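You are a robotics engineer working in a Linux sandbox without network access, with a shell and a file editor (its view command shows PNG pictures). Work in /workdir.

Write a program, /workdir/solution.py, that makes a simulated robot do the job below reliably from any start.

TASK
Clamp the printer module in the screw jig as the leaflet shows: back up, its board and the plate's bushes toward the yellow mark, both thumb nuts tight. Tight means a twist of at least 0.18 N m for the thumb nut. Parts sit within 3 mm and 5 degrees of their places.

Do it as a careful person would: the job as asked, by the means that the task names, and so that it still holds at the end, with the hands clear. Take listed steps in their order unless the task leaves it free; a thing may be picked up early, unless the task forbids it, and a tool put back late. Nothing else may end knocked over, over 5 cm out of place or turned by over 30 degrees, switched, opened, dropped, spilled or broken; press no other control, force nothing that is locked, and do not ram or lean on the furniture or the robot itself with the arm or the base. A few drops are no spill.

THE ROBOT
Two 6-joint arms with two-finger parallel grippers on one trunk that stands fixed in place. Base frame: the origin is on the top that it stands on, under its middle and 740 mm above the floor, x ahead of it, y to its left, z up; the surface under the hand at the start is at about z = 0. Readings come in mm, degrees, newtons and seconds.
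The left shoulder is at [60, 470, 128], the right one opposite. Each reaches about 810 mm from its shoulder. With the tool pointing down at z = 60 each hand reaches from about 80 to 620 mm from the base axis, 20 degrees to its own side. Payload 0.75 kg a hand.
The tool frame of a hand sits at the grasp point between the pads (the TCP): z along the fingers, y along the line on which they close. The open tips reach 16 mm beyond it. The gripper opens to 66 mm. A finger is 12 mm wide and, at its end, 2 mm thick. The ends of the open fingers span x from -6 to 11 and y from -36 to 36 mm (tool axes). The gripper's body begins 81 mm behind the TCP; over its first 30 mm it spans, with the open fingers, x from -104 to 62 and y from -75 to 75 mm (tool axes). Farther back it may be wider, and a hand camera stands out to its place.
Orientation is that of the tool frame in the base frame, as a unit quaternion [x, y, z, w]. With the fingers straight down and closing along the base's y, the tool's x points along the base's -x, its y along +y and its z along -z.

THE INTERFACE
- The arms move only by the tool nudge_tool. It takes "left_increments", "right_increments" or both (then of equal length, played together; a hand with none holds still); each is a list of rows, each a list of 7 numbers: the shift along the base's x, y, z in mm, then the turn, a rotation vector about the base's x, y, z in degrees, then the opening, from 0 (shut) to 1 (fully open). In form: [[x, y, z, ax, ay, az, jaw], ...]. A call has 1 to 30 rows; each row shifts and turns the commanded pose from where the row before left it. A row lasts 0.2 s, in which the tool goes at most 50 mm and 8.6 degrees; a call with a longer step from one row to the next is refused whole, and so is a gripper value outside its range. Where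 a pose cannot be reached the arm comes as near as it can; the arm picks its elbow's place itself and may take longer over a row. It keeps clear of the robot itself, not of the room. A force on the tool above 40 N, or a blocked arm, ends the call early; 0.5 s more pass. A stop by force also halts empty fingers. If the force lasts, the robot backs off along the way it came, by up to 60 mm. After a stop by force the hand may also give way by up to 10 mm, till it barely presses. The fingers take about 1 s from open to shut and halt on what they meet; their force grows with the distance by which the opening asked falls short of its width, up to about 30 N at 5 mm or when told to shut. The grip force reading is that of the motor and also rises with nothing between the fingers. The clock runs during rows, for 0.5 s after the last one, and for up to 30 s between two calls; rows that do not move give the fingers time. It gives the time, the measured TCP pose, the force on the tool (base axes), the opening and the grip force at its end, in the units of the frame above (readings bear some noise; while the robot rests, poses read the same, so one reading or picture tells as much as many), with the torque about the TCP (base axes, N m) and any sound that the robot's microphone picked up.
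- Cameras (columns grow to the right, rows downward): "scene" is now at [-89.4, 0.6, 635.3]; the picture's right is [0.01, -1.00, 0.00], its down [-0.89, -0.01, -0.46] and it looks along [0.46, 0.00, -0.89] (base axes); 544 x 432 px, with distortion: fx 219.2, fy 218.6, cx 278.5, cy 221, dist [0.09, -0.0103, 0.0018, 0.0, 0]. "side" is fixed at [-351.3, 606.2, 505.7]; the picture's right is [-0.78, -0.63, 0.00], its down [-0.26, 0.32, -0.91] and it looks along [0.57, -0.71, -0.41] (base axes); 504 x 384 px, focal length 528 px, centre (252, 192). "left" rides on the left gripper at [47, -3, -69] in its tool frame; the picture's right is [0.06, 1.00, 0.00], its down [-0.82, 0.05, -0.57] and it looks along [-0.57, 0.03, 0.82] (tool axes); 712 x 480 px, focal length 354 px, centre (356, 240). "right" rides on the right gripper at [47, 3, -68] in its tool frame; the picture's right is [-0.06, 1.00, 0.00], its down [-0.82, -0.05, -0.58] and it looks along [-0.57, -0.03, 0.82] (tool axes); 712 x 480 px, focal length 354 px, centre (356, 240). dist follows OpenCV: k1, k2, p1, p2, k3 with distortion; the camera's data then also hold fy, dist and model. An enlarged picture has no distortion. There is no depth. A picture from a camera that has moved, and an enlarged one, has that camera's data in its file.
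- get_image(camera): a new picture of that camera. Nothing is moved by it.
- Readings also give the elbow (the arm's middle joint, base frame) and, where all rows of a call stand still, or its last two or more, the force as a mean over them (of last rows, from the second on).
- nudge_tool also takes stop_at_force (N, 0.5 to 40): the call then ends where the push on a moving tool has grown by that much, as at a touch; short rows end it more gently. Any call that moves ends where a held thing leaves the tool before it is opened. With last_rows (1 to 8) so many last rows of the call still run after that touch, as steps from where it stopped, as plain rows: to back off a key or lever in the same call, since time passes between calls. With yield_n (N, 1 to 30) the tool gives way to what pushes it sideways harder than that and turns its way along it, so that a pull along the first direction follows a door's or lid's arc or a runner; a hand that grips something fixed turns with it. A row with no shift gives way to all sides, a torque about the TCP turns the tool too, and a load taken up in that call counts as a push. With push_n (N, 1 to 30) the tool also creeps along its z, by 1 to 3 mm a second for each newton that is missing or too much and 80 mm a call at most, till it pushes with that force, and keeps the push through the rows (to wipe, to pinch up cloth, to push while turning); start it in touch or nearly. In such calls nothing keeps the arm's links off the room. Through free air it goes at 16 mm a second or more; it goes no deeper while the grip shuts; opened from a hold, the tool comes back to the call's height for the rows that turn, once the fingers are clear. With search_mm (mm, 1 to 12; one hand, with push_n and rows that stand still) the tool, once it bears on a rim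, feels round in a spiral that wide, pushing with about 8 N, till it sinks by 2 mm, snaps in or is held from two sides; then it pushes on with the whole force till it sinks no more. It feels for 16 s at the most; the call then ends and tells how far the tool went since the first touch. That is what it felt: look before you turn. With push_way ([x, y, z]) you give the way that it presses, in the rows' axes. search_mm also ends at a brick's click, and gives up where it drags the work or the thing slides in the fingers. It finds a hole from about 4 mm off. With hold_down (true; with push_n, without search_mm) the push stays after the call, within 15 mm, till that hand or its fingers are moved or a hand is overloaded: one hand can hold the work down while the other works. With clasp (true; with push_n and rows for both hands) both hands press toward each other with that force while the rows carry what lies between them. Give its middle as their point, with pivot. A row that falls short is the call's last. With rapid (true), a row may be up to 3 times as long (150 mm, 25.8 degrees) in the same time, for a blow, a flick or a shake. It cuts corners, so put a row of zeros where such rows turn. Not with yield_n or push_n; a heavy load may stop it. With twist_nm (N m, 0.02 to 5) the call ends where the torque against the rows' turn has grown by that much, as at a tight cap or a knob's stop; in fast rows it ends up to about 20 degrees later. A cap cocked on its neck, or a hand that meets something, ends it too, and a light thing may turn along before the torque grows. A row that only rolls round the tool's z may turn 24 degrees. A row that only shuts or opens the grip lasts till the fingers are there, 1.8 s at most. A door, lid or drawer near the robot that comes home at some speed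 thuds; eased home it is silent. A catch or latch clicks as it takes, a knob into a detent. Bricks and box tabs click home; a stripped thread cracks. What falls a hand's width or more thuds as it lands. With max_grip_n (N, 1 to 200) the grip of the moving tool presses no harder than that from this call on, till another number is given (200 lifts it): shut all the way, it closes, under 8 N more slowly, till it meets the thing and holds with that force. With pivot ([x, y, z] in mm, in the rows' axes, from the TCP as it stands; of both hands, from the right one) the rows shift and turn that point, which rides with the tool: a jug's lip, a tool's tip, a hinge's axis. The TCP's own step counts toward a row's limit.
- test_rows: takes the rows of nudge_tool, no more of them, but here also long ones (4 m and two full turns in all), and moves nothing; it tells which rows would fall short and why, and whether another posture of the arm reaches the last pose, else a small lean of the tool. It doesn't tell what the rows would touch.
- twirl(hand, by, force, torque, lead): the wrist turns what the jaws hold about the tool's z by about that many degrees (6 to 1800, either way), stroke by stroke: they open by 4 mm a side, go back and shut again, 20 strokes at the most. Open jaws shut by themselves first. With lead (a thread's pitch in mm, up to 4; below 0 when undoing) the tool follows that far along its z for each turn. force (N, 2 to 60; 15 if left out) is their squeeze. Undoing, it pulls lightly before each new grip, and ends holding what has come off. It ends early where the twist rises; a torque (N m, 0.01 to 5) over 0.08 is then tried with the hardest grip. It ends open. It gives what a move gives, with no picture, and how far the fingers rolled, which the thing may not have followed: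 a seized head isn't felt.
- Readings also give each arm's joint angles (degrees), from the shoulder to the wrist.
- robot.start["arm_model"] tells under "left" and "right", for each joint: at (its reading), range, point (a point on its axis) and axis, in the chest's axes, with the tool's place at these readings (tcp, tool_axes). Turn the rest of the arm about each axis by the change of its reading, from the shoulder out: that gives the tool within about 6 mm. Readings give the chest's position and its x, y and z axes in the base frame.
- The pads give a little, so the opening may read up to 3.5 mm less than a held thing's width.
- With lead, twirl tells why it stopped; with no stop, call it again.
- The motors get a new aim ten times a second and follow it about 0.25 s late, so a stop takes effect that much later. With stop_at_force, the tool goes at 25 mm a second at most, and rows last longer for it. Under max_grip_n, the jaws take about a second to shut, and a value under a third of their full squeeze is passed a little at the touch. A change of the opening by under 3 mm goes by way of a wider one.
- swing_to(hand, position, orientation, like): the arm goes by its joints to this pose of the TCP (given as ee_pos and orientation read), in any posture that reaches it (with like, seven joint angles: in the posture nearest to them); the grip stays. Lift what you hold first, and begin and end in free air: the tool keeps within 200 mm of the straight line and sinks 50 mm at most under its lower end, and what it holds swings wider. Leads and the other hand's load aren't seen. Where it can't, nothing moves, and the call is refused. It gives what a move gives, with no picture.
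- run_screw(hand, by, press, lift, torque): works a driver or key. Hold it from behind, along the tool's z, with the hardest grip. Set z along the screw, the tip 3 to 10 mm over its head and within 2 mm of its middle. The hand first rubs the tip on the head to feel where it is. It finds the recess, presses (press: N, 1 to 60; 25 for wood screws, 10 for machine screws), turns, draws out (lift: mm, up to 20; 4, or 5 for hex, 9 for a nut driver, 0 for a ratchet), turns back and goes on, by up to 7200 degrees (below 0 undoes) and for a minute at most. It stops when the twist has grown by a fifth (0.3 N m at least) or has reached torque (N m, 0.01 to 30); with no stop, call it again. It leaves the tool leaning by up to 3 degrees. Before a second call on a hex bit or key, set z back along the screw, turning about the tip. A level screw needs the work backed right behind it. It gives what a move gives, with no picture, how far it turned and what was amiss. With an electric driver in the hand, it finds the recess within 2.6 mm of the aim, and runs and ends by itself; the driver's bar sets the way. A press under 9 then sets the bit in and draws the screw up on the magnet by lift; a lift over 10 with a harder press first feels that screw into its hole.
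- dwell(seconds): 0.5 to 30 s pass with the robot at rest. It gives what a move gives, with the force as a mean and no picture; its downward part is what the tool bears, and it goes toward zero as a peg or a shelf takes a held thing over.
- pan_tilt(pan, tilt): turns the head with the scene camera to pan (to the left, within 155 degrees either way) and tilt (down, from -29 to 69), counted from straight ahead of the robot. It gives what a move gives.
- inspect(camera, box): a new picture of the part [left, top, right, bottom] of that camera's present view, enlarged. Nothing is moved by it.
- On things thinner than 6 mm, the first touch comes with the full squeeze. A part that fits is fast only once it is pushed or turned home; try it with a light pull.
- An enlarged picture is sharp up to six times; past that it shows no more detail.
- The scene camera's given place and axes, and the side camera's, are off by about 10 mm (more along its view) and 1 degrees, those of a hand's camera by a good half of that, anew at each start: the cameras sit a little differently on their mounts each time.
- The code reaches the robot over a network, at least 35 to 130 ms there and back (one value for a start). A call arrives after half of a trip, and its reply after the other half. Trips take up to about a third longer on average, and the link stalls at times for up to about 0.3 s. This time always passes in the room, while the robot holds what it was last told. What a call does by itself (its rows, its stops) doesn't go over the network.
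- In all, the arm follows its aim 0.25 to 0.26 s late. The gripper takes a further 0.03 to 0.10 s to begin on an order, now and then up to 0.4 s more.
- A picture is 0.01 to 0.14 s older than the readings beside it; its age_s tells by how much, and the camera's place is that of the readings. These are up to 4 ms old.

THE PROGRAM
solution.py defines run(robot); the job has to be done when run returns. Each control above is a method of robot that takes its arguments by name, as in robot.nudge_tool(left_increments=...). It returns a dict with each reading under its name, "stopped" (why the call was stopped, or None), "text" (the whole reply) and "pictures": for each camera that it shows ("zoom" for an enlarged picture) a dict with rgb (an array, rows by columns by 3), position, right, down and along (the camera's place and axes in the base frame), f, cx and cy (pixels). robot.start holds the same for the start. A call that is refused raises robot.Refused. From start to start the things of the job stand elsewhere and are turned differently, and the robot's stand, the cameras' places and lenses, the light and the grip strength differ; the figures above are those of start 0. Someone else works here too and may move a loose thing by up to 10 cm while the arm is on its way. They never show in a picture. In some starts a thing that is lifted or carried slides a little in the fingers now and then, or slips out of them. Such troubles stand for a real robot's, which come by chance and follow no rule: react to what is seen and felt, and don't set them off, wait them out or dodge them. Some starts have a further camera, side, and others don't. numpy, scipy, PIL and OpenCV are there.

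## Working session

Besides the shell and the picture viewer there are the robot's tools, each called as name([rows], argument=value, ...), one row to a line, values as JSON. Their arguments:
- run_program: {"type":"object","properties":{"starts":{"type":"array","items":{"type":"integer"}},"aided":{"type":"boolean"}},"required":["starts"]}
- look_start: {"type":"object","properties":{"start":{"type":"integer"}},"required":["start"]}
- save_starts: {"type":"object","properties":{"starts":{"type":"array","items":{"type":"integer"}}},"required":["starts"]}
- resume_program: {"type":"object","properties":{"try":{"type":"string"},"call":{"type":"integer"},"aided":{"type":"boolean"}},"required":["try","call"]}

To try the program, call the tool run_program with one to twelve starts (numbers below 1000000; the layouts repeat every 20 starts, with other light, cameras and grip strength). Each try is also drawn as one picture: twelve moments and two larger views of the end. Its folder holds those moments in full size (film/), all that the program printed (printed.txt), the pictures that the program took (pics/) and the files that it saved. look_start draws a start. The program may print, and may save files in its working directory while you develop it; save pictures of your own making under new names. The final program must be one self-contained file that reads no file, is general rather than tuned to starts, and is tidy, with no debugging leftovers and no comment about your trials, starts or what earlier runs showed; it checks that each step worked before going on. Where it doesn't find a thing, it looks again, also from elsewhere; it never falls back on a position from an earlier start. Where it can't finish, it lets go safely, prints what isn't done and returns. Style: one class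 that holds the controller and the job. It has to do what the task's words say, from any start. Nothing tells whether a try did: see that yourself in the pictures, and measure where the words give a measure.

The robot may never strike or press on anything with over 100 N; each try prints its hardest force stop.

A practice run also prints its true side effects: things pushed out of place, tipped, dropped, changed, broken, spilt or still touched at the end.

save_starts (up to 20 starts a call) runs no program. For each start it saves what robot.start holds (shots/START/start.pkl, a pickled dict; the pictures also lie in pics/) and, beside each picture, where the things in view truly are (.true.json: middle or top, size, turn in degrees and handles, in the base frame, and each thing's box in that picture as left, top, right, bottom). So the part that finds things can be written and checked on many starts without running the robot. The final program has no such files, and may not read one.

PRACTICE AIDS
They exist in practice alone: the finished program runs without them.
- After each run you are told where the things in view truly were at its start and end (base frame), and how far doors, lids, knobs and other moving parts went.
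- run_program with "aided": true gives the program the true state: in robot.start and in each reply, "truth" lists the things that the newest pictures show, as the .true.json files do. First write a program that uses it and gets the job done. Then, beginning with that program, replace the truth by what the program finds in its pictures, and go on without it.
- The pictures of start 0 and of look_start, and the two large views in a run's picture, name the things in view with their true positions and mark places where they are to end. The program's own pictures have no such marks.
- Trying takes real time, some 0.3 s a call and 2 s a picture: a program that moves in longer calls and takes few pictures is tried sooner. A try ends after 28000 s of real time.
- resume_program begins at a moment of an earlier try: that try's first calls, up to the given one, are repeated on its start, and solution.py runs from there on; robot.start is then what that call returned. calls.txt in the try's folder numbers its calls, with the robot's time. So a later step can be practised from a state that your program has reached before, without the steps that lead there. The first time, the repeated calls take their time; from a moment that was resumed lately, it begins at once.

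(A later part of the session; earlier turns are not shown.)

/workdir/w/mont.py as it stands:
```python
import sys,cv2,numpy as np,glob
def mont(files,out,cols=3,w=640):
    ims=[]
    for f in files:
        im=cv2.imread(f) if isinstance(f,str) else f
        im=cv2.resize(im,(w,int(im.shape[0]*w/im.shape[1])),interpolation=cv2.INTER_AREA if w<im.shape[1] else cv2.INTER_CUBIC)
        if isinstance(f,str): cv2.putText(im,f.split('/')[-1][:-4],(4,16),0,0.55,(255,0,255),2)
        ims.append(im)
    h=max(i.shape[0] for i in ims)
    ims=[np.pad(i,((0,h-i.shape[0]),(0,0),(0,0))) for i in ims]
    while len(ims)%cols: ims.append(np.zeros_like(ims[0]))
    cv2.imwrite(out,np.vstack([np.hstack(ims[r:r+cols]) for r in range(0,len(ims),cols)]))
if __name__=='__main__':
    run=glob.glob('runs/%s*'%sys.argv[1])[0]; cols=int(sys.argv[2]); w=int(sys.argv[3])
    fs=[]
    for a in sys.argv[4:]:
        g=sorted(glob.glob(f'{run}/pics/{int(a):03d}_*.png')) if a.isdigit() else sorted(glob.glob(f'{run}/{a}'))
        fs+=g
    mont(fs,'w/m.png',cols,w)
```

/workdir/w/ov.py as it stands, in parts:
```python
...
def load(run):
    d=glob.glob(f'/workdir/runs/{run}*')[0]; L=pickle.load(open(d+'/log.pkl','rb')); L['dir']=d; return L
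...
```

View /workdir/start0/pics/000_scene.png

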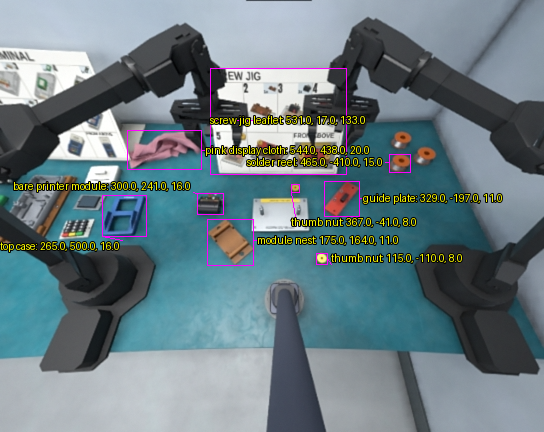

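```bash
cd /workdir && cat runs/006_start0/printed.txt | cut -c1-170 | head -150; ls runs/00[2-5]*/pics | head -150
```

```text
[1|3]     step l 240.9 left [-1.69 -0.58 -6.66  1.15  0.69  0.  ] lag [ 0.91 -0.53  1.27 -0.69 -0.52  0.79] F [6.5, -5.1, 4.6]
[2|7]     step r 278.2 left [ 0.98  0.71 -7.46 -1.03  0.8   0.11] lag [ 0.42 -0.05  1.1  -0.33 -0.78  0.19] F [6.5, 3.2, 5.5]
[ WARN:0@7.147] global loadsave.cpp:1063 imwrite_ Unsupported depth image for selected encoder is fallbacked to CV_8U.
[5|8]   see jig s sup 1.0 n 396 sur 1.08 [-1.09  2.09  3.25  0.7  -0.59  0.62] 
[5|8]   see jig s sup 0.67 n 328 sur 0.72 [ 1.1  -1.97  3.13 -0.27  0.51  0.6 ] 
[6|8]   see nest s sup 0.99 n 284 sur 0.81 [-0.33  6.37 -0.55 -0.01  0.19  1.29] 
[7|8]   see module s sup 0.95 n 42 sur 0.98 [  3.93 -12.09  -0.1   -0.05  -0.02  -1.94] 
[8|8]   see plate s sup 0.87 n 259 sur 0.98 [-3.48  2.18 -1.32  0.11  0.19 -2.7 ] 
[9|8]   see nut 1 s sup 0.6 n 31 sur 0.43 [-5.16  2.17 -0.03  0.    0.    0.29] 
[10|8]   see nut 1 s sup 0.55 n 28 sur 0.3 [ 0.91  3.8  -0.06  0.01 -0.01 -0.04] BAD
[12|8]   see nut 1 s sup 0.58 n 29 sur 3.48 [45.71 -0.81  0.04  0.01 -0.06  0.53] 
[13|8]   see nut 2 s sup 0.58 n 32 sur 0.39 [-0.17  4.96 -0.1   0.01 -0.01  0.09] 
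[16|16] grip left 20 -> 20.5 0.1
[17|16]   see left l sup 0.92 n 284 sur 2.56 [ 8.38 -2.56 -6.67  0.59 -0.18  0.46] 
[18|18] grip left 66 -> 65.6 0.0
[19|18]   see left l sup 0.86 n 263 sur 1.08 [ 0.2   0.01 -0.52  0.12 -0.14  0.07] 
[20|20] grip right 20 -> 20.4 0.1
[21|20]   see right r sup 0.95 n 243 sur 1.46 [-2.71 -1.4  -2.54  0.22 -0.08 -0.33] 
[22|22] grip right 66 -> 66.0 0.0
[23|22]   see right r sup 0.89 n 237 sur 0.76 [ 0.25 -0.04 -0.42 -0.06  0.01 -0.04] 
[23|22] plan nest [169.47 152.36  -0.02] ('left', array([ 43.7, -22.9,  25. ]), array([-0.,  1., -0.]), array([ 0., -0., -1.])) 1.0s
[24|26]     step l 202.9 left [ 5.87 -3.89  7.46 -1.72 -0.49  0.23] lag [ 0.38  1.05 -0.39 -0.6  -0.8   0.06] F [-3.2, 10.3, -2.5]
[25|27]     step l 10.3 left [ 0.56 -0.07 -2.22  0.46 -0.06 -0.02] lag [ 0.12 -0.61 -0.42 -0.47 -0.82  0.19] F [-0.6, -0.7, -5.4]
[26|27]   see nest l sup 0.94 n 205 sur 1.25 [  7.5  -15.79   0.4   -2.96  -0.93  -0.35] 
[27|29]     step l 52.0 left [-0.26 -0.06  0.33  0.01 -0.26  0.06] lag [ 0.32  1.38  0.33 -1.12 -0.87  0.55] F [0.5, -1.6, 5.6]
[28|30]     step l 21.7 left [ 0.02 -0.48 -0.04 -0.02 -0.2   0.08] lag [ 0.82  1.39  0.32 -1.32 -0.98  1.38] F [0.8, -1.2, 5.5]
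[29|30]   see nest l sup 0.99 n 173 sur 1.8 [-2.64  1.12  0.21 -0.9  -0.26 -0.07] 
[30|32]     step l 22.5 left [ 0.54 -0.49  0.11 -0.21  0.28  0.16] lag [ 0.54 -0.64 -0.48 -0.94 -0.55  1.11] F [1.2, 0.3, -8.5]
[31|33]     step l 19.2 left [-0.42 -0.46  2.76 -0.05 -0.1  -0.26] lag [ 0.33  1.23 -0.78 -1.02 -0.57  1.02] F [-5.8, 9.4, -1.7]
[32|34]     step l 54.3 left [ 0.59  0.67 -1.11  0.1   0.11  0.39] lag [ 0.51  1.39 -0.03 -0.96 -0.63  0.7 ] F [0.4, -2.0, 5.8]
[33|34]   see nest l sup 0.95 n 179 sur 0.93 [-0.27  0.38 -0.54 -0.21 -0.07 -0.14] 
[34|36]     step l 3.6 left [ 0.37  1.    0.15  0.25 -0.02 -0.02] lag [ 0.46  1.39 -0.06 -1.12 -0.38  1.22] F [0.3, -0.7, 4.1]
[35|37]     step l 1.1 left [ 0.57 -0.53  0.89 -0.11  0.01  0.13] lag [ 0.37  1.35 -0.22 -1.04  0.17  1.22] F [-0.1, -1.3, 3.3]
[36|38]     step l 17.1 left [-0.23 -0.26 -0.97 -0.08 -0.07  0.02] lag [ 0.44  1.43 -0.09 -1.07 -0.58  1.33] F [1.4, -2.0, 5.2]
[37|40]     step l 11.0 left [-0.06 -0.45 -0.54  0.04  0.05  0.05] lag [ 0.48  1.58 -0.19 -1.05 -0.59  1.4 ] F [1.5, -1.6, 5.9]
[38|41] grip left 0 -> 11.3 30.2
[39|43]     step l 25.0 left [ 0.49 -0.19  0.53  0.03 -0.23  0.17] lag [ 0.56 -0.56 -0.95 -1.32 -0.11  1.8 ] F [-1.3, 0.2, -9.6]
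[40|43]   see nest l sup 0.73 n 107 sur 0.59 [ 0.3   0.22 -0.64 -0.47  0.22 -0.1 ] 
[42|45]     step l 62.2 left [-1.03  0.33  0.57 -0.13  0.5  -0.55] lag [ 0.37 -0.66 -0.95 -0.77  0.1   0.86] F [0.1, 0.7, -9.4]
[43|49]     step l 182.9 left [ 0.9  -0.3   9.04 -0.75  0.63 -0.52] lag [-0.07  0.86 -1.69  0.46  0.92 -0.21] F [-5.0, 16.7, -4.6]
[44|49]   see nest l sup 0.73 n 108 sur 0.51 [ 0.06 -0.12 -0.25  0.08 -0.04 -0.1 ] 
[44|49]   see jig l sup 0.89 n 118 sur 0.88 [-1.16 -0.53  0.9   0.08  0.07  0.18] 
[45|51]     step l 61.2 left [-0.94 -1.49  1.13 -0.11  0.03  0.11] lag [-0.29  1.07 -2.28  0.54  1.22 -0.47] F [-9.4, 21.6, -5.9]
[46|51]   see nest l sup 0.76 n 110 sur 0.24 [ 0.02 -0.08 -0.13 -0.01 -0.04  0.01] 
[46|51]   see jig l sup 0.96 n 190 sur 1.54 [-2.    0.61 -0.33 -0.12  0.03  0.03] 
[47|54]     step l 80.4 left [-1.83  3.17 -1.79  0.24 -0.4   0.18] lag [-0.07 -1.67 -0.2   0.06  0.04  0.04] F [8.3, -16.9, -0.1]
[48|55]     step l 4.1 left [0.23 0.13 0.16 0.07 0.31 0.24] lag [ 0.14 -1.52 -0.47 -0.09  0.38  0.57] F [8.5, -15.9, 0.0]
[49|55]   see nest l sup 0.74 n 102 sur 0.21 [ 0.04  0.04 -0.05 -0.   -0.07 -0.03] 
[49|55]   see jig l sup 0.0 n 0 sur 0.0 [0. 0. 0. 0. 0. 0.] BAD
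[50|57]     step l 22.3 left [ 0.18 -0.74 -2.54  0.08  0.26 -0.68] lag [-0.27  1.02 -0.69  0.51  0.35 -0.23] F [0.8, -1.8, 2.3]
[51|58]     step l 2.6 left [ 0.64 -0.31  0.92 -0.1  -0.23  0.12] lag [-0.25  0.93 -1.43  0.34  0.28 -0.54] F [-6.0, 12.9, -1.6]
[52|58]   see nest l sup 0.76 n 103 sur 0.24 [ 0.01 -0.03 -0.07 -0.13  0.04 -0.01] 
[52|58]   see jig l sup 0.94 n 51 sur 0.86 [ 0.91 -0.59  0.19  0.02 -0.08 -0.2 ] 
[53|59]     step l 1.6 left [-0.16 -0.86  0.73 -0.03 -0.14 -0.15] lag [-0.13  0.95 -1.61  0.23  0.35 -0.54] F [-5.5, 12.9, -2.5]
[54|60]     step l 1.1 left [-0.33  0.7   0.96  0.2   0.21  0.64] lag [ 0.17  0.93 -1.77 -0.08  0.8   0.03] F [-4.1, 9.9, -1.2]
[55|62]     step l 1.2 left [ 0.79 -0.54  0.49 -0.42  0.21 -0.27] lag [-0.05  0.87 -1.77  0.31  1.03 -0.08] F [-4.9, 10.1, -2.8]
[56|63]     step l 1.1 left [-0.34  0.15 -0.65  0.1  -0.49 -0.36] lag [-0.15  0.76 -1.45  0.21  0.24 -0.54] F [-5.9, 11.7, -1.1]
[57|64]     step l 0.7 left [0.16 0.87 0.35 0.08 0.21 0.53] lag [ 0.06 -1.38 -0.75 -0.04  0.44 -0.19] F [7.6, -16.2, -1.2]
[58|65]     step l 0.9 left [ 0.97 -1.62  0.31 -0.14 -0.49 -0.37] lag [-0.13 -1.29 -0.97 -0.03  0.67  0.21] F [2.3, -7.8, -5.0]
[59|67]     step l 6.7 left [-1.4   2.1  -3.18  0.54  0.38 -0.39] lag [-0.14  1.01 -0.67  0.06  0.38 -0.21] F [0.9, -3.1, 2.8]
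[60|68]     step l 10.2 left [-1.15  0.19 -0.82  0.32  0.5   0.35] lag [-0.16  1.3  -0.97  0.37  0.91 -0.48] F [2.2, -4.7, 5.4]
[61|70]     step l 7.7 left [-1.2   0.29 -1.5   0.22  0.04  0.1 ] lag [-0.02  1.4  -0.84  0.29  0.89  0.29] F [2.6, -2.4, 3.9]
[62|71]     step l 8.3 left [-1.    0.42 -2.11  0.19  0.18 -0.17] lag [ 0.39  1.58 -0.71  0.36  0.83  0.15] F [2.6, 1.2, 5.1]
[63|73]     step l 8.9 left [-0.91  0.6   0.51  0.08  0.07  0.01] lag [ 0.44  1.44 -0.57  0.39  0.94 -0.3 ] F [6.3, -5.9, 6.3]
[64|74]     step l 6.3 left [-0.94  0.44 -1.36  0.17  0.33 -0.03] lag [ 0.42  1.61 -0.57  0.62  1.08 -0.45] F [7.9, -7.6, 6.2]
[65|76]     step l 8.2 left [-0.68  0.74 -5.3   0.28  0.34  0.06] lag [ 0.37  2.14 -0.38  0.8   0.77 -0.51] F [6.5, -7.0, 17.1]
[65|76] sank 41.92 of 41.24
[66|76]   see nest l sup 0.61 n 62 sur 0.47 [ 0.02 -0.17 -0.03  0.05 -0.05 -0.09] 
[67|77]     step l 0.0 left [-0.  0.  0.  0.  0. -0.] lag [ 0.42  1.61 -0.57  0.62  1.08 -0.45] F [7.1, -5.2, 9.6]
[68|78] grip left 20.3 -> 20.4 0.0
[69|80]     step l 15.0 left [ 2.43 -3.46 11.58 -1.23 -0.63  0.29] lag [ 0.34 -1.58 -1.83  0.64  1.8  -0.24] F [4.9, -3.5, -14.2]
[70|82] STOPPED stopped in row 5 (left hand): the force on the tool passed its limit at 40 N (the readings are from after the stop); the commanded pose is now the measure
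[70|82]     step l 76.0 left [ 3.02  1.68 47.5  -0.96 -1.14  0.24] lag [ 0.34 -1.58 -1.83  0.64  1.8  -0.24] F [-1.3, 3.8, 2.2]
[71|83] grip left 66 -> 66.1 0.0
[72|83]   see jig l sup 0.52 n 152 sur 0.86 [ 0.16  0.42  0.72  0.14 -0.14  0.17] BAD
[72|83]   see nest l sup 0.07 n 8 sur 0.1 [-0.09  0.05  0.02 -0.01  0.03 -0.03] BAD
[72|83] placed nest [ 0.78 -0.06 -0.62  0.21  0.1   0.23]
[72|83] plan module [285.84 235.19  -0.  ] ('left', array([ 3.4,  0.5, 25. ]), array([-1.,  0., -0.]), array([ 0.,  0., -1.])) 0.1s
[73|85]     step l 48.1 left [ 0.47 -3.81 21.28 -1.68 -0.55  0.02] lag [ 0.37 -3.19 -3.43  0.93  3.27 -0.24] F [-0.7, -1.9, -6.5]
[74|86]     step l 21.6 left [ 1.17 -1.33 -0.49 -0.18 -0.32  0.11] lag [ 0.41 -3.06 -3.57  0.74  2.97 -0.06] F [1.5, -3.3, -6.1]
[75|92]     step l 221.9 left [-7.74 -0.   -3.74  2.1   1.93 -0.21] lag [ 1.24 -1.98 -3.28 -0.01  4.01  0.51] F [7.6, -8.5, 0.4]
[76|94]     step l 8.6 left [ 0.32  0.94  3.6  -0.26 -0.18 -0.13] lag [ 1.37 -0.36 -4.01  0.07  4.01  0.64] F [-7.6, 7.1, -4.5]
[77|94]   see module l sup 0.92 n 44 sur 1.43 [-3.6   3.16 -0.84  0.17  0.42  0.05] 
[78|96]     step l 63.1 left [-4.47  5.45  0.86  0.53  0.39 -0.19] lag [ 1.29 -1.23 -2.45 -0.05  4.01  0.43] F [0.5, 0.5, 5.7]
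[79|97]     step l 7.1 left [ 0.33  0.69 -1.95  0.21  0.55  0.63] lag [ 1.   -2.83 -2.62  0.2   4.01  0.15] F [6.2, -8.0, -2.8]
[80|97]   see module l sup 0.89 n 73 sur 0.3 [-0.23  0.04 -0.2  -0.08 -0.01  0.09] 
[81|98]     step l 19.9 left [-0.2  -0.41  0.6   0.47  0.51  0.07] lag [ 1.07 -2.38 -3.95  0.22  4.01  0.28] F [0.3, 0.3, -8.0]
[82|99]     step l 19.5 left [-2.46  2.45  1.55  0.51  0.17 -0.54] lag [ 1.24 -0.69 -3.78  0.37  4.01  0.51] F [-7.0, 8.8, -2.7]
[83|101]     step l 55.6 left [-6.09  5.35  0.6   0.74  0.78  0.27] lag [ 1.32 -1.42 -2.25  0.03  4.01  0.33] F [2.7, -0.8, 5.4]
[84|102]     step l 8.1 left [-1.4   0.93 -1.54  0.55  0.78 -0.21] lag [ 1.26 -3.04 -2.53  0.26  4.01  0.43] F [8.5, -7.3, -2.8]
[85|103]     step l 2.3 left [-1.1   3.09  1.85  0.39  0.3   0.11] lag [ 1.07 -1.33 -3.13  0.6   4.01 -0.12] F [-5.6, 5.9, 0.2]
[86|104]     step l 3.8 left [-3.73  3.15 -2.77  1.25  0.77  0.05] lag [ 1.01 -3.04 -3.02  0.22  4.01  0.43] F [4.1, -5.0, -2.9]
[87|104]   see module l sup 0.59 n 76 sur 0.59 [ 0.17 -0.2  -0.6  -0.12  0.02  0.08] 
[88|106]     step l 7.2 left [-2.14  1.4   2.8  -0.09  0.42  0.08] lag [ 1.22 -1.52 -2.19  0.27  4.01  0.61] F [1.5, -2.0, 4.5]
[89|107]     step l 3.8 left [-1.49  1.9  -1.91  0.94  0.4  -0.05] lag [ 1.06 -3.2  -2.29  0.23  4.01  0.51] F [8.0, -8.7, -2.4]
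[90|108]     step l 3.1 left [-1.32  1.08  2.01  0.08  0.42  0.  ] lag [ 1.28 -1.39 -3.08  0.13  4.01  0.71] F [-6.1, 7.8, -0.3]
[91|110]     step l 2.6 left [-2.71  2.22 -2.33  0.93  0.73 -0.05] lag [ 1.08 -3.08 -3.09  0.39  4.01  0.38] F [1.2, -2.3, -7.9]
[92|111]     step l 20.6 left [-3.23  4.17  2.49  0.31  0.67 -0.14] lag [ 1.16 -1.71 -1.97  0.34  4.01  0.26] F [1.8, -1.8, 5.3]
[93|112]     step l 5.8 left [-1.8   1.72 -2.29  0.77  0.56 -0.11] lag [ 0.91 -3.35 -2.04  0.58  4.01 -0.15] F [7.5, -7.8, -3.4]
[94|114]     step l 12.5 left [-2.53  2.26  2.93  0.22  0.46  0.52] lag [ 1.19 -1.87 -1.89  0.42  4.01  0.14] F [0.8, -0.4, 5.1]
[95|115]     step l 4.5 left [-0.39  3.03 -1.45  0.89  0.28 -0.18] lag [ 1.14 -3.67 -1.94  0.28  4.01  0.77] F [7.6, -8.7, -4.4]
[96|116] grip left 0 -> 58.3 29.3
[97|118]     step l 25.0 left [ 0.51  0.58 -0.34  0.73  0.39 -0.32] lag [ 1.16 -3.15 -3.25  0.    4.01  0.64] F [-0.3, 0.0, -7.7]
[98|118]   see module l sup 0.88 n 134 sur 2.43 [-0.06 -3.76 -0.37 -0.93 -0.52  0.35] 
[100|120]     step l 59.7 left [ 0.71 -0.48 -1.62  0.84  0.62  0.07] lag [ 1.22 -2.2  -4.01 -0.16  4.01  0.84] F [-0.3, -0.3, -9.1]
[101|123]     step l 191.8 left [ 0.33 -1.42  3.16 -0.31  0.97 -0.31] lag [ 0.73 -0.01 -4.01  0.51  4.01 -0.28] F [-3.1, 13.1, -2.6]
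[102|124]     step l 8.2 left [-0.63  0.86  2.92 -0.09 -0.02  0.05] lag [ 0.42 -0.43 -3.26  0.93  3.84 -0.7 ] F [1.2, -2.8, 4.2]
[103|124]   see module l sup 0.89 n 131 sur 0.44 [-0.05 -0.14  0.12 -0.22  0.04  0.04] 
[103|124]   see jig l sup 0.45 n 113 sur 1.64 [ 2.82 -1.68  4.15  0.04 -0.75 -0.12] BAD
[104|126]     step l 61.1 left [ 2.11 -1.58  2.97  0.22 -0.3   0.32] lag [ 0.45 -2.23 -4.01  0.54  4.01 -0.24] F [1.4, -3.1, -5.6]
[105|126]   see module l sup 0.9 n 138 sur 0.23 [-0.05 -0.06  0.05 -0.09  0.07 -0.01] 
[105|126]   see jig l sup 0.76 n 159 sur 1.33 [ 2.62 -1.28  3.77  0.06 -0.6  -0.24] 
[106|129]     step l 83.6 left [ 1.33 -1.38 -0.14 -0.13  0.52 -0.08] lag [ 0.49  0.33 -4.01  0.68  4.01 -0.22] F [-5.8, 16.7, -4.3]
[107|130]     step l 1.9 left [-0.05 -1.45  4.87  0.02 -0.56 -0.15] lag [ 0.44  0.27 -4.01  0.54  4.01 -0.49] F [-1.1, 3.1, 2.6]
[108|131]     step l 5.1 left [ 0.18 -0.61  5.77 -0.19  0.1  -0.17] lag [ 0.73  0.08 -4.01  0.32  4.01 -0.28] F [0.5, -2.7, 2.7]
[109|132]     step l 5.8 left [ 2.42 -0.16  4.47 -0.1   0.02  0.56] lag [ 0.46 -2.01 -4.01  0.77  4.01 -0.51] F [6.6, -16.3, -0.7]
[110|132]   see module l sup 0.91 n 143 sur 0.15 [-0.04 -0.02  0.04 -0.    0.09  0.04] 
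[110|132]   see jig l sup 0.93 n 57 sur 0.65 [-0.41  0.87 -0.4   0.02  0.03 -0.01] 
[111|134]     step l 35.6 left [-2.31 -0.53  4.85  0.09 -0.19 -0.32] lag [ 0.46 -0.28 -3.62  0.56  4.01  0.07] F [1.3, -3.3, 4.2]
[112|136]     step l 5.4 left [ 0.8  -0.98  3.02 -0.52  0.23 -0.08] lag [ 0.59 -2.62 -4.01  0.59  4.01 -0.34] F [3.8, -8.2, -3.6]
[113|137]     step l 3.3 left [-0.01  0.07  1.24  0.26 -0.36  0.35] lag [ 0.42 -2.61 -4.01  0.54  4.01 -0.19] F [4.2, -12.2, -2.3]
[114|137]   see module l sup 0.93 n 138 sur 0.22 [-0.02  0.02  0.01  0.03  0.11  0.06] 
[114|137]   see jig l sup 0.97 n 140 sur 0.96 [ 0.01 -0.67  0.37 -0.08  0.08  0.03] 
[115|138]     step l 1.7 left [-0.23  1.36 -0.22  0.4   0.5  -0.13] lag [ 0.61 -2.44 -4.01  0.47  4.01 -0.08] F [6.1, -13.9, -2.3]
[116|140]     step l 1.4 left [-0.87  0.62 -0.09  0.43  0.17 -0.28] lag [ 0.33 -0.17 -4.01  0.86  4.01 -0.8 ] F [-4.4, 8.3, 0.5]
[117|141]     step l 1.1 left [-0.24  0.77  2.25  0.27 -0.01  0.12] lag [ 0.37 -0.27 -4.01  0.74  4.01 -0.62] F [-4.0, 7.1, 0.6]
[118|142]     step l 2.4 left [-1.75  0.08  2.42  0.17  0.41 -0.3 ] lag [ 0.41 -2.43 -4.01  0.68  4.01 -0.48] F [5.6, -11.0, -3.2]
[119|143]     step l 3.0 left [ 0.07  1.36  1.48  0.52 -0.08  0.13] lag [ 0.46 -2.41 -4.01  0.79  4.01 -0.73] F [4.1, -11.2, -4.2]
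[120|144]     step l 2.0 left [-1.09  0.66  1.18  0.27  0.16  0.2 ] lag [ 0.53 -2.45 -4.01  0.42  4.01  0.02] F [5.0, -12.3, -3.1]
[121|146]     step l 6.2 left [-1.16  0.03  0.8   0.14  0.35 -0.23] lag [ 0.54 -0.3  -3.57  0.72  4.01 -0.29] F [0.4, -2.1, 7.5]
[122|147]     step l 5.5 left [-0.73  1.54 -5.25  0.72  0.12 -0.06] lag [ 0.62  0.23 -3.46  0.93  4.01 -0.71] F [0.3, -1.9, 9.7]
[122|147] sank 7.11 of 18.8
[123|147]   see module l sup 0.94 n 137 sur 0.57 [-0.07  0.06  0.2   0.02  0.22  0.01] 
[124|148]     step l 0.0 left [-0.  -0.   0.3 -0.   0.  -0. ] lag [ 0.54 -0.32 -3.59  0.72  4.01 -0.3 ] F [0.5, -0.9, 6.5]
[125|150] grip left 66.9 -> 66.1 0.1
[126|151]     step l 15.0 left [ 1.6  -2.25  2.82 -0.06 -0.27 -0.08] lag [ 0.56 -2.14 -4.01  0.49  4.01 -0.3 ] F [-0.5, 1.2, -6.8]
[127|153]     step l 47.6 left [ 1.44 -3.71  6.08 -0.44 -0.25  0.13] lag [ 0.6  -1.88 -4.01  0.43  4.01 -0.13] F [-1.1, 0.4, -7.4]
[128|154] grip left 66 -> 66.1 0.1
[129|154]   see jig l sup 0.83 n 246 sur 1.23 [ 0.6   0.55 -0.65  0.03 -0.21  0.  ] 
[129|154]   see module l sup 0.01 n 1 sur 0.04 [ 0.   -0.04 -0.01  0.01  0.    0.01] BAD
[129|154] placed module [ 2.25  1.85 11.82  0.27 -0.64 -0.16]
[129|154] plan plate [ 317.47 -206.89   -0.02] ('right', array([ 0. ,  3.4, 26. ]), array([-0., -1., -0.]), array([ 0.,  0., -1.])) 0.4s
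[130|159]     step l 385.5 left [ 1.54 -3.6  -1.37 -0.27  0.33 -0.17] lag [ 0.86 -1.18 -3.52  0.82  3.69  0.48] F [6.4, -4.6, 2.9]
Traceback (most recent call last):
  File "solution.py", line 964, in run
    job.work()
    ~~~~~~~~^^
  File "solution.py", line 886, in work
    self.fit_part(name)
    ~~~~~~~~~~~~~^^^^^^
runs/002_start0/pics:
000_left.json
000_left.png
000_right.json
000_right.png
000_scene.json
000_scene.png
000_side.json
000_side.png
002_scene.json
002_scene.png
003_zoom.json
003_zoom.png
004_zoom.json
004_zoom.png
005_zoom.json
005_zoom.png
006_zoom.json
006_zoom.png
007_zoom.json
007_zoom.png
008_zoom.json
008_zoom.png
009_zoom.json
009_zoom.png
010_zoom.json
010_zoom.png
011_zoom.json
011_zoom.png

runs/003_start0/pics:
000_left.json
000_left.png
000_right.json
000_right.png
000_scene.json
000_scene.png
000_side.json
000_side.png
003_scene.json
003_scene.png
004_zoom.json
004_zoom.png
006_right.json
006_right.png
007_zoom.json
007_zoom.png
008_zoom.json
008_zoom.png
010_right.json
010_right.png
011_zoom.json
011_zoom.png
013_zoom.json
013_zoom.png
015_right.json
015_right.png
016_zoom.json
016_zoom.png
017_zoom.json
017_zoom.png
019_right.json
019_right.png
020_zoom.json
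020_zoom.png
021_zoom.json
021_zoom.png
024_right.json
024_right.png
025_zoom.json
025_zoom.png
026_zoom.json
026_zoom.png
028_right.json
028_right.png
029_zoom.json
029_zoom.png
030_zoom.json
030_zoom.png
033_right.json
033_right.png
035_right.json
035_right.png
038_right.json
038_right.png
043_left.json
043_left.png
045_left.json
045_left.png
048_left.json
048_left.png
050_left.json
050_left.png
053_left.json
053_left.png
056_left.json
056_left.png
057_side.json
057_side.png
058_zoom.json
058_zoom.png
059_scene.json
059_scene.png
061_left.json
061_left.png
062_right.json
062_right.png
063_zoom.json
063_zoom.png

runs/004_start0/pics:
000_left.json
000_left.png
000_right.json
000_right.png
000_scene.json
000_scene.png
000_side.json
000_side.png
003_scene.json
003_scene.png
005_left.json
005_left.png
006_zoom.json
006_zoom.png
008_left.json
008_left.png
009_zoom.json
009_zoom.png
012_left.json
012_left.png
013_zoom.json
013_zoom.png
015_left.json
015_left.png
016_zoom.json
016_zoom.png
019_left.json
019_left.png
020_zoom.json
020_zoom.png
022_left.json
022_left.png
023_zoom.json
023_zoom.png
025_left.json
025_left.png
026_zoom.json
026_zoom.png
029_left.json
```

```bash
cd /workdir && python3 w/mont.py 003 4 480 pics/0*_zoom.png && cp w/m.png w/a.png && python3 w/mont.py 002 4 480 pics/0*_zoom.png
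```

```text
(no output)
```

View /workdir/w/a.png

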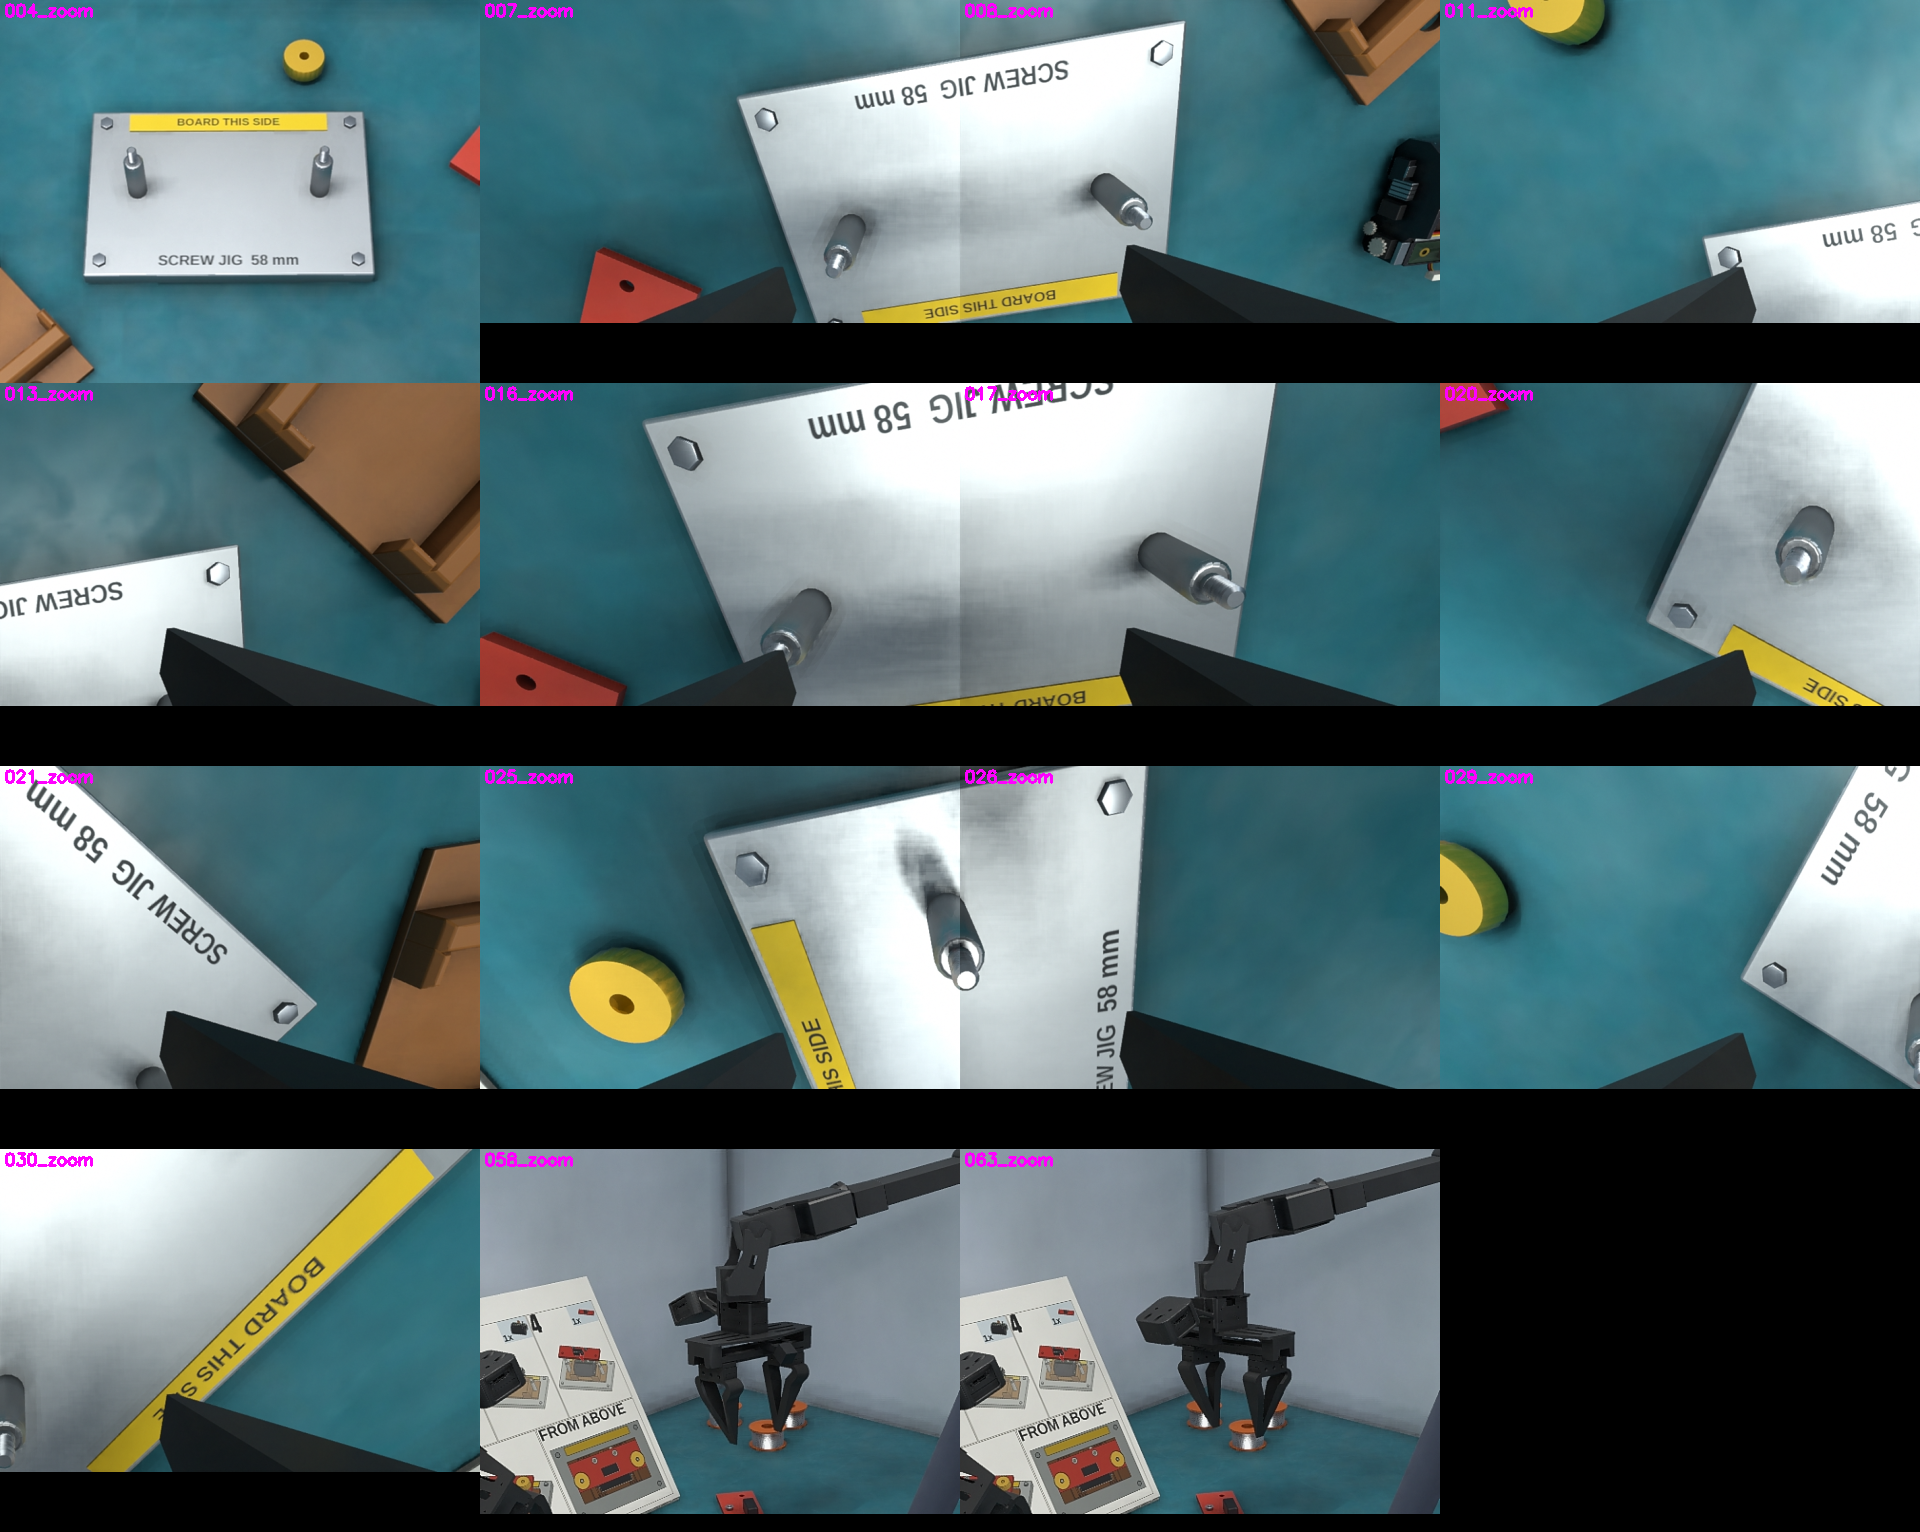

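View /workdir/w/m.png

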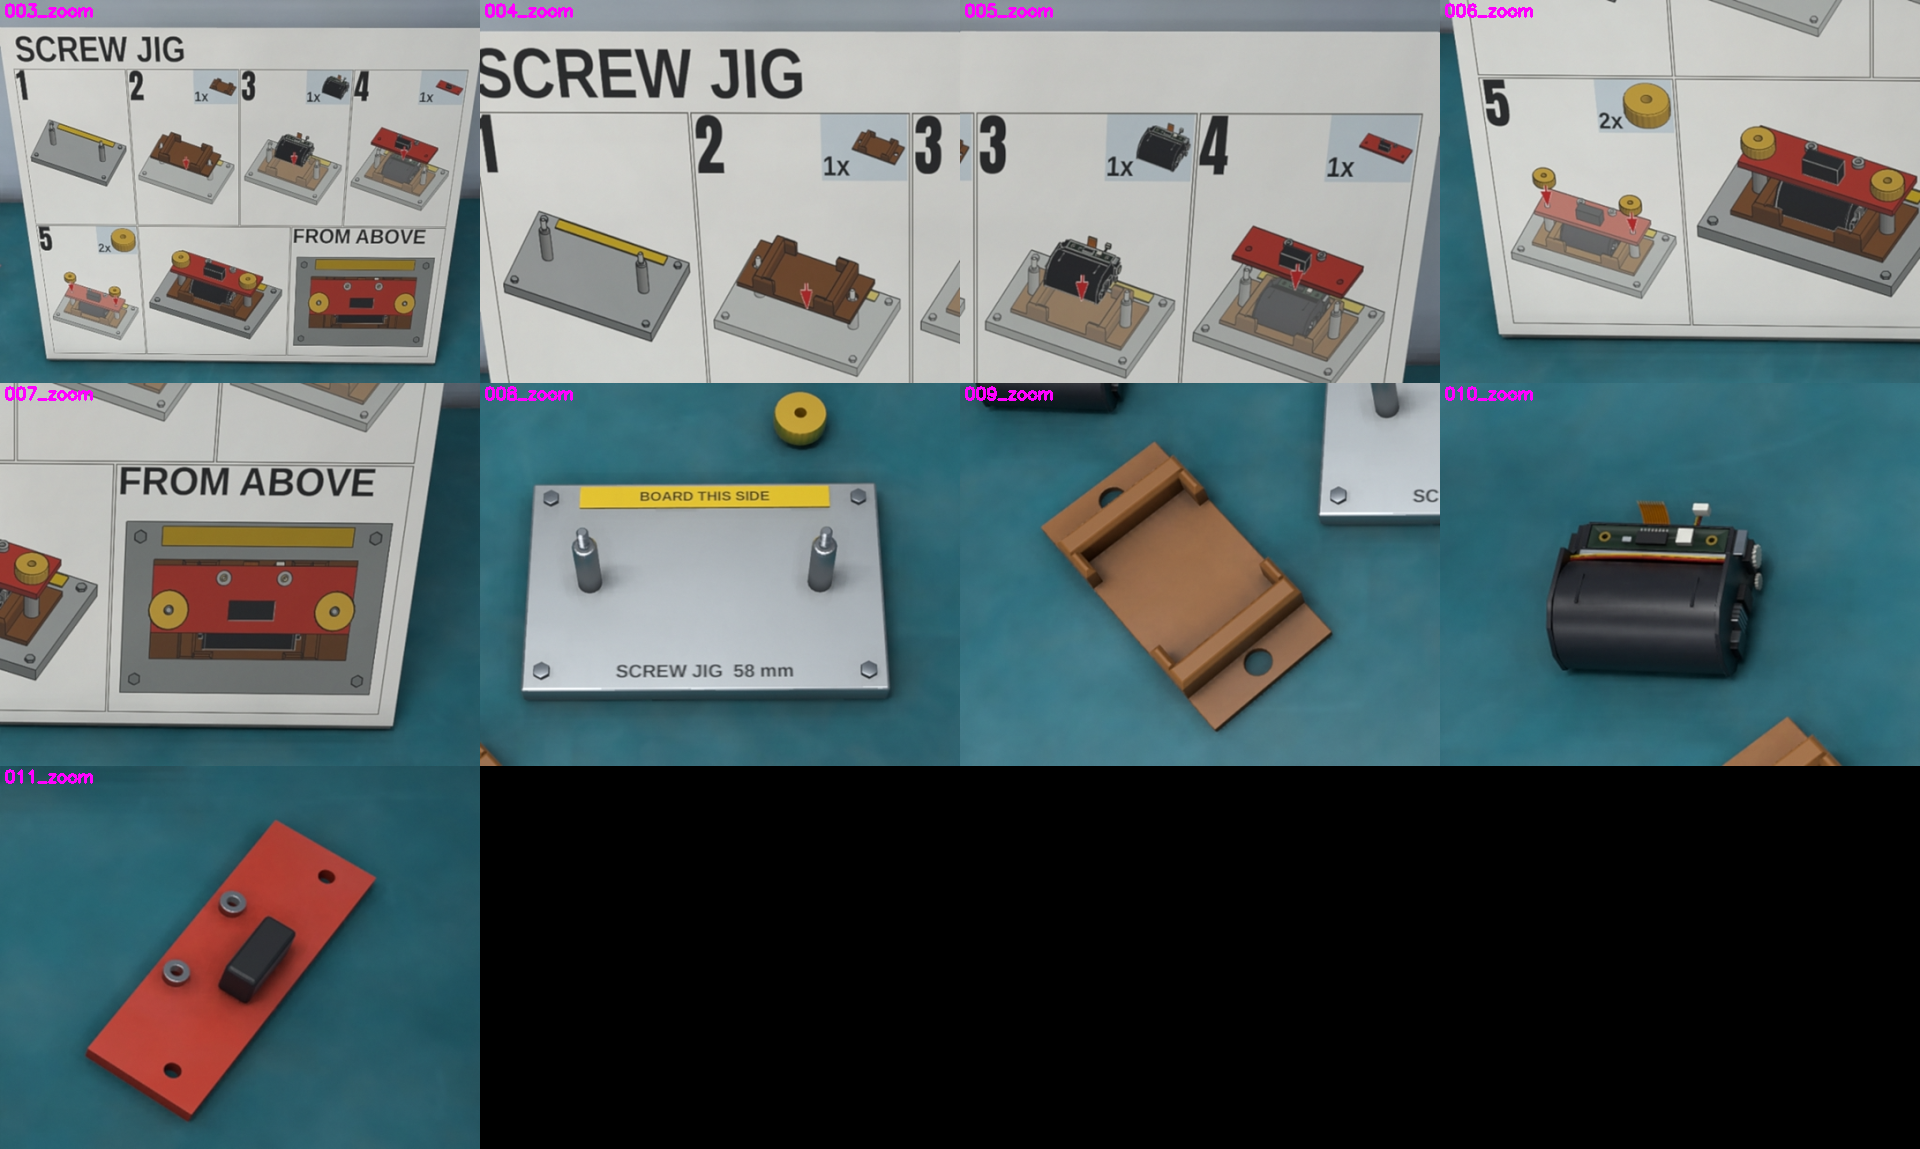

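```bash
cd /workdir && cat src/x1.py w/d1.py; python3 w/d1.py 007_start7 left 1 70 | cut -c1-200; cat shots/0/pics/000_scene.true.json | python3 -c "
import json,sys
for t in json.load(sys.stdin): print(t)" | cut -c1-250
```

```text
def run(robot):
    j = Dev(robot); out = []
    rng = np.random.default_rng(1)
    for n, (x, y, z, yaw) in enumerate([(240, 370, 236, 0), (280, 130, 140, 40), (150, 200, 130, -70), (370, 130, 150, 100)]):
        for h, s in (("left", 1), ("right", -1)):
            T = level(x, s * y, z, s * -yaw) @ DOWN; a = j.arms[h]
            if n > 0: j.call("swing_to", hand=HANDS[h == "left"], position=PARK[HANDS[h == "left"]][:3, 3].tolist(), orientation=[0, 1, 0, 0])
            j.call("swing_to", hand=h, position=T[:3, 3].tolist(), orientation=Rotation.from_matrix(T[:3, :3]).as_quat().tolist())
            if n == 0: print(j.reply["text"][-400:])
            q0 = a.aim = solve(a, T, a.angles); print(h, n, "q", np.degrees(q0), "lag after swing", np.degrees(a.aim - a.angles))
            res = []
            for sg in (1, -1, 1, -1):
                d = sg * np.radians([1.5, 2.5, -2, 2, 2, 2]); p = a.aim
                j.drive(h, [p + (q0 + d - p) * k for k in (0.4, 0.7, 0.9, 1, 1)]); res.append(np.degrees(a.aim - a.angles))
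            j.call("dwell", seconds=4); creep = np.degrees(a.aim - a.angles) - res[-1]
            res = np.array(res); print("    centre", res.mean(0), "W", (res[::2] - res[1::2]).mean(0) * [1, 1, -1, 1, 1, 1], "rep", np.abs(res[:2] - res[2:]).max(0), "creep", creep)
import sys,pickle,glob; sys.path.insert(0,'.')
import solution as S, numpy as np
from types import SimpleNamespace as N
run=sys.argv[1]; h=sys.argv[2]; a,b=int(sys.argv[3]),int(sys.argv[4])
L=pickle.load(open(glob.glob(f'runs/{run}*/log.pkl')[0],'rb'))
s=pickle.load(open('shots/0/start.pkl','rb')); j=S.Job(N(start=s)); arm=j.arms[h]; T=j.reading(h); pq=pa=arm.angles
for l in L['log']:
    if h+'_increments' not in l['k']: continue
    for r in l['k'][h+'_increments']:
        T[:3,3]+=r[:3]; T[:3,:3]=S.pose(turn=np.radians(r[3:6]))[:3,:3]@T[:3,:3]
    j.reply=l['r']; qj=np.radians(l['r'][h+'_joint angles'])[S.JOINTS]; q=S.solve(arm,j.reading(h),qj); aim=S.solve(arm,T,q)
    if l['r']['stopped']: T=j.reading(h)
    if a<=l['n']<=b: print('%3d'%l['n'],' | '.join('%5.1f %5.1f %5.2f'%x for x in zip(np.degrees(aim-pa),np.degrees(qj-pq),np.degrees(aim-qj))))
    pq,pa=qj,aim
time_s
thingsTraceback (most recent call last):
  File "/workdir/w/d1.py", line 5, in <module>
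    L=pickle.load(open(glob.glob(f'runs/{run}*/log.pkl')[0],'rb'))
                       ~~~~~~~~~~~~~~~~~~~~~~~~~~~~~~~~~^^^
IndexError: list index out of range
```

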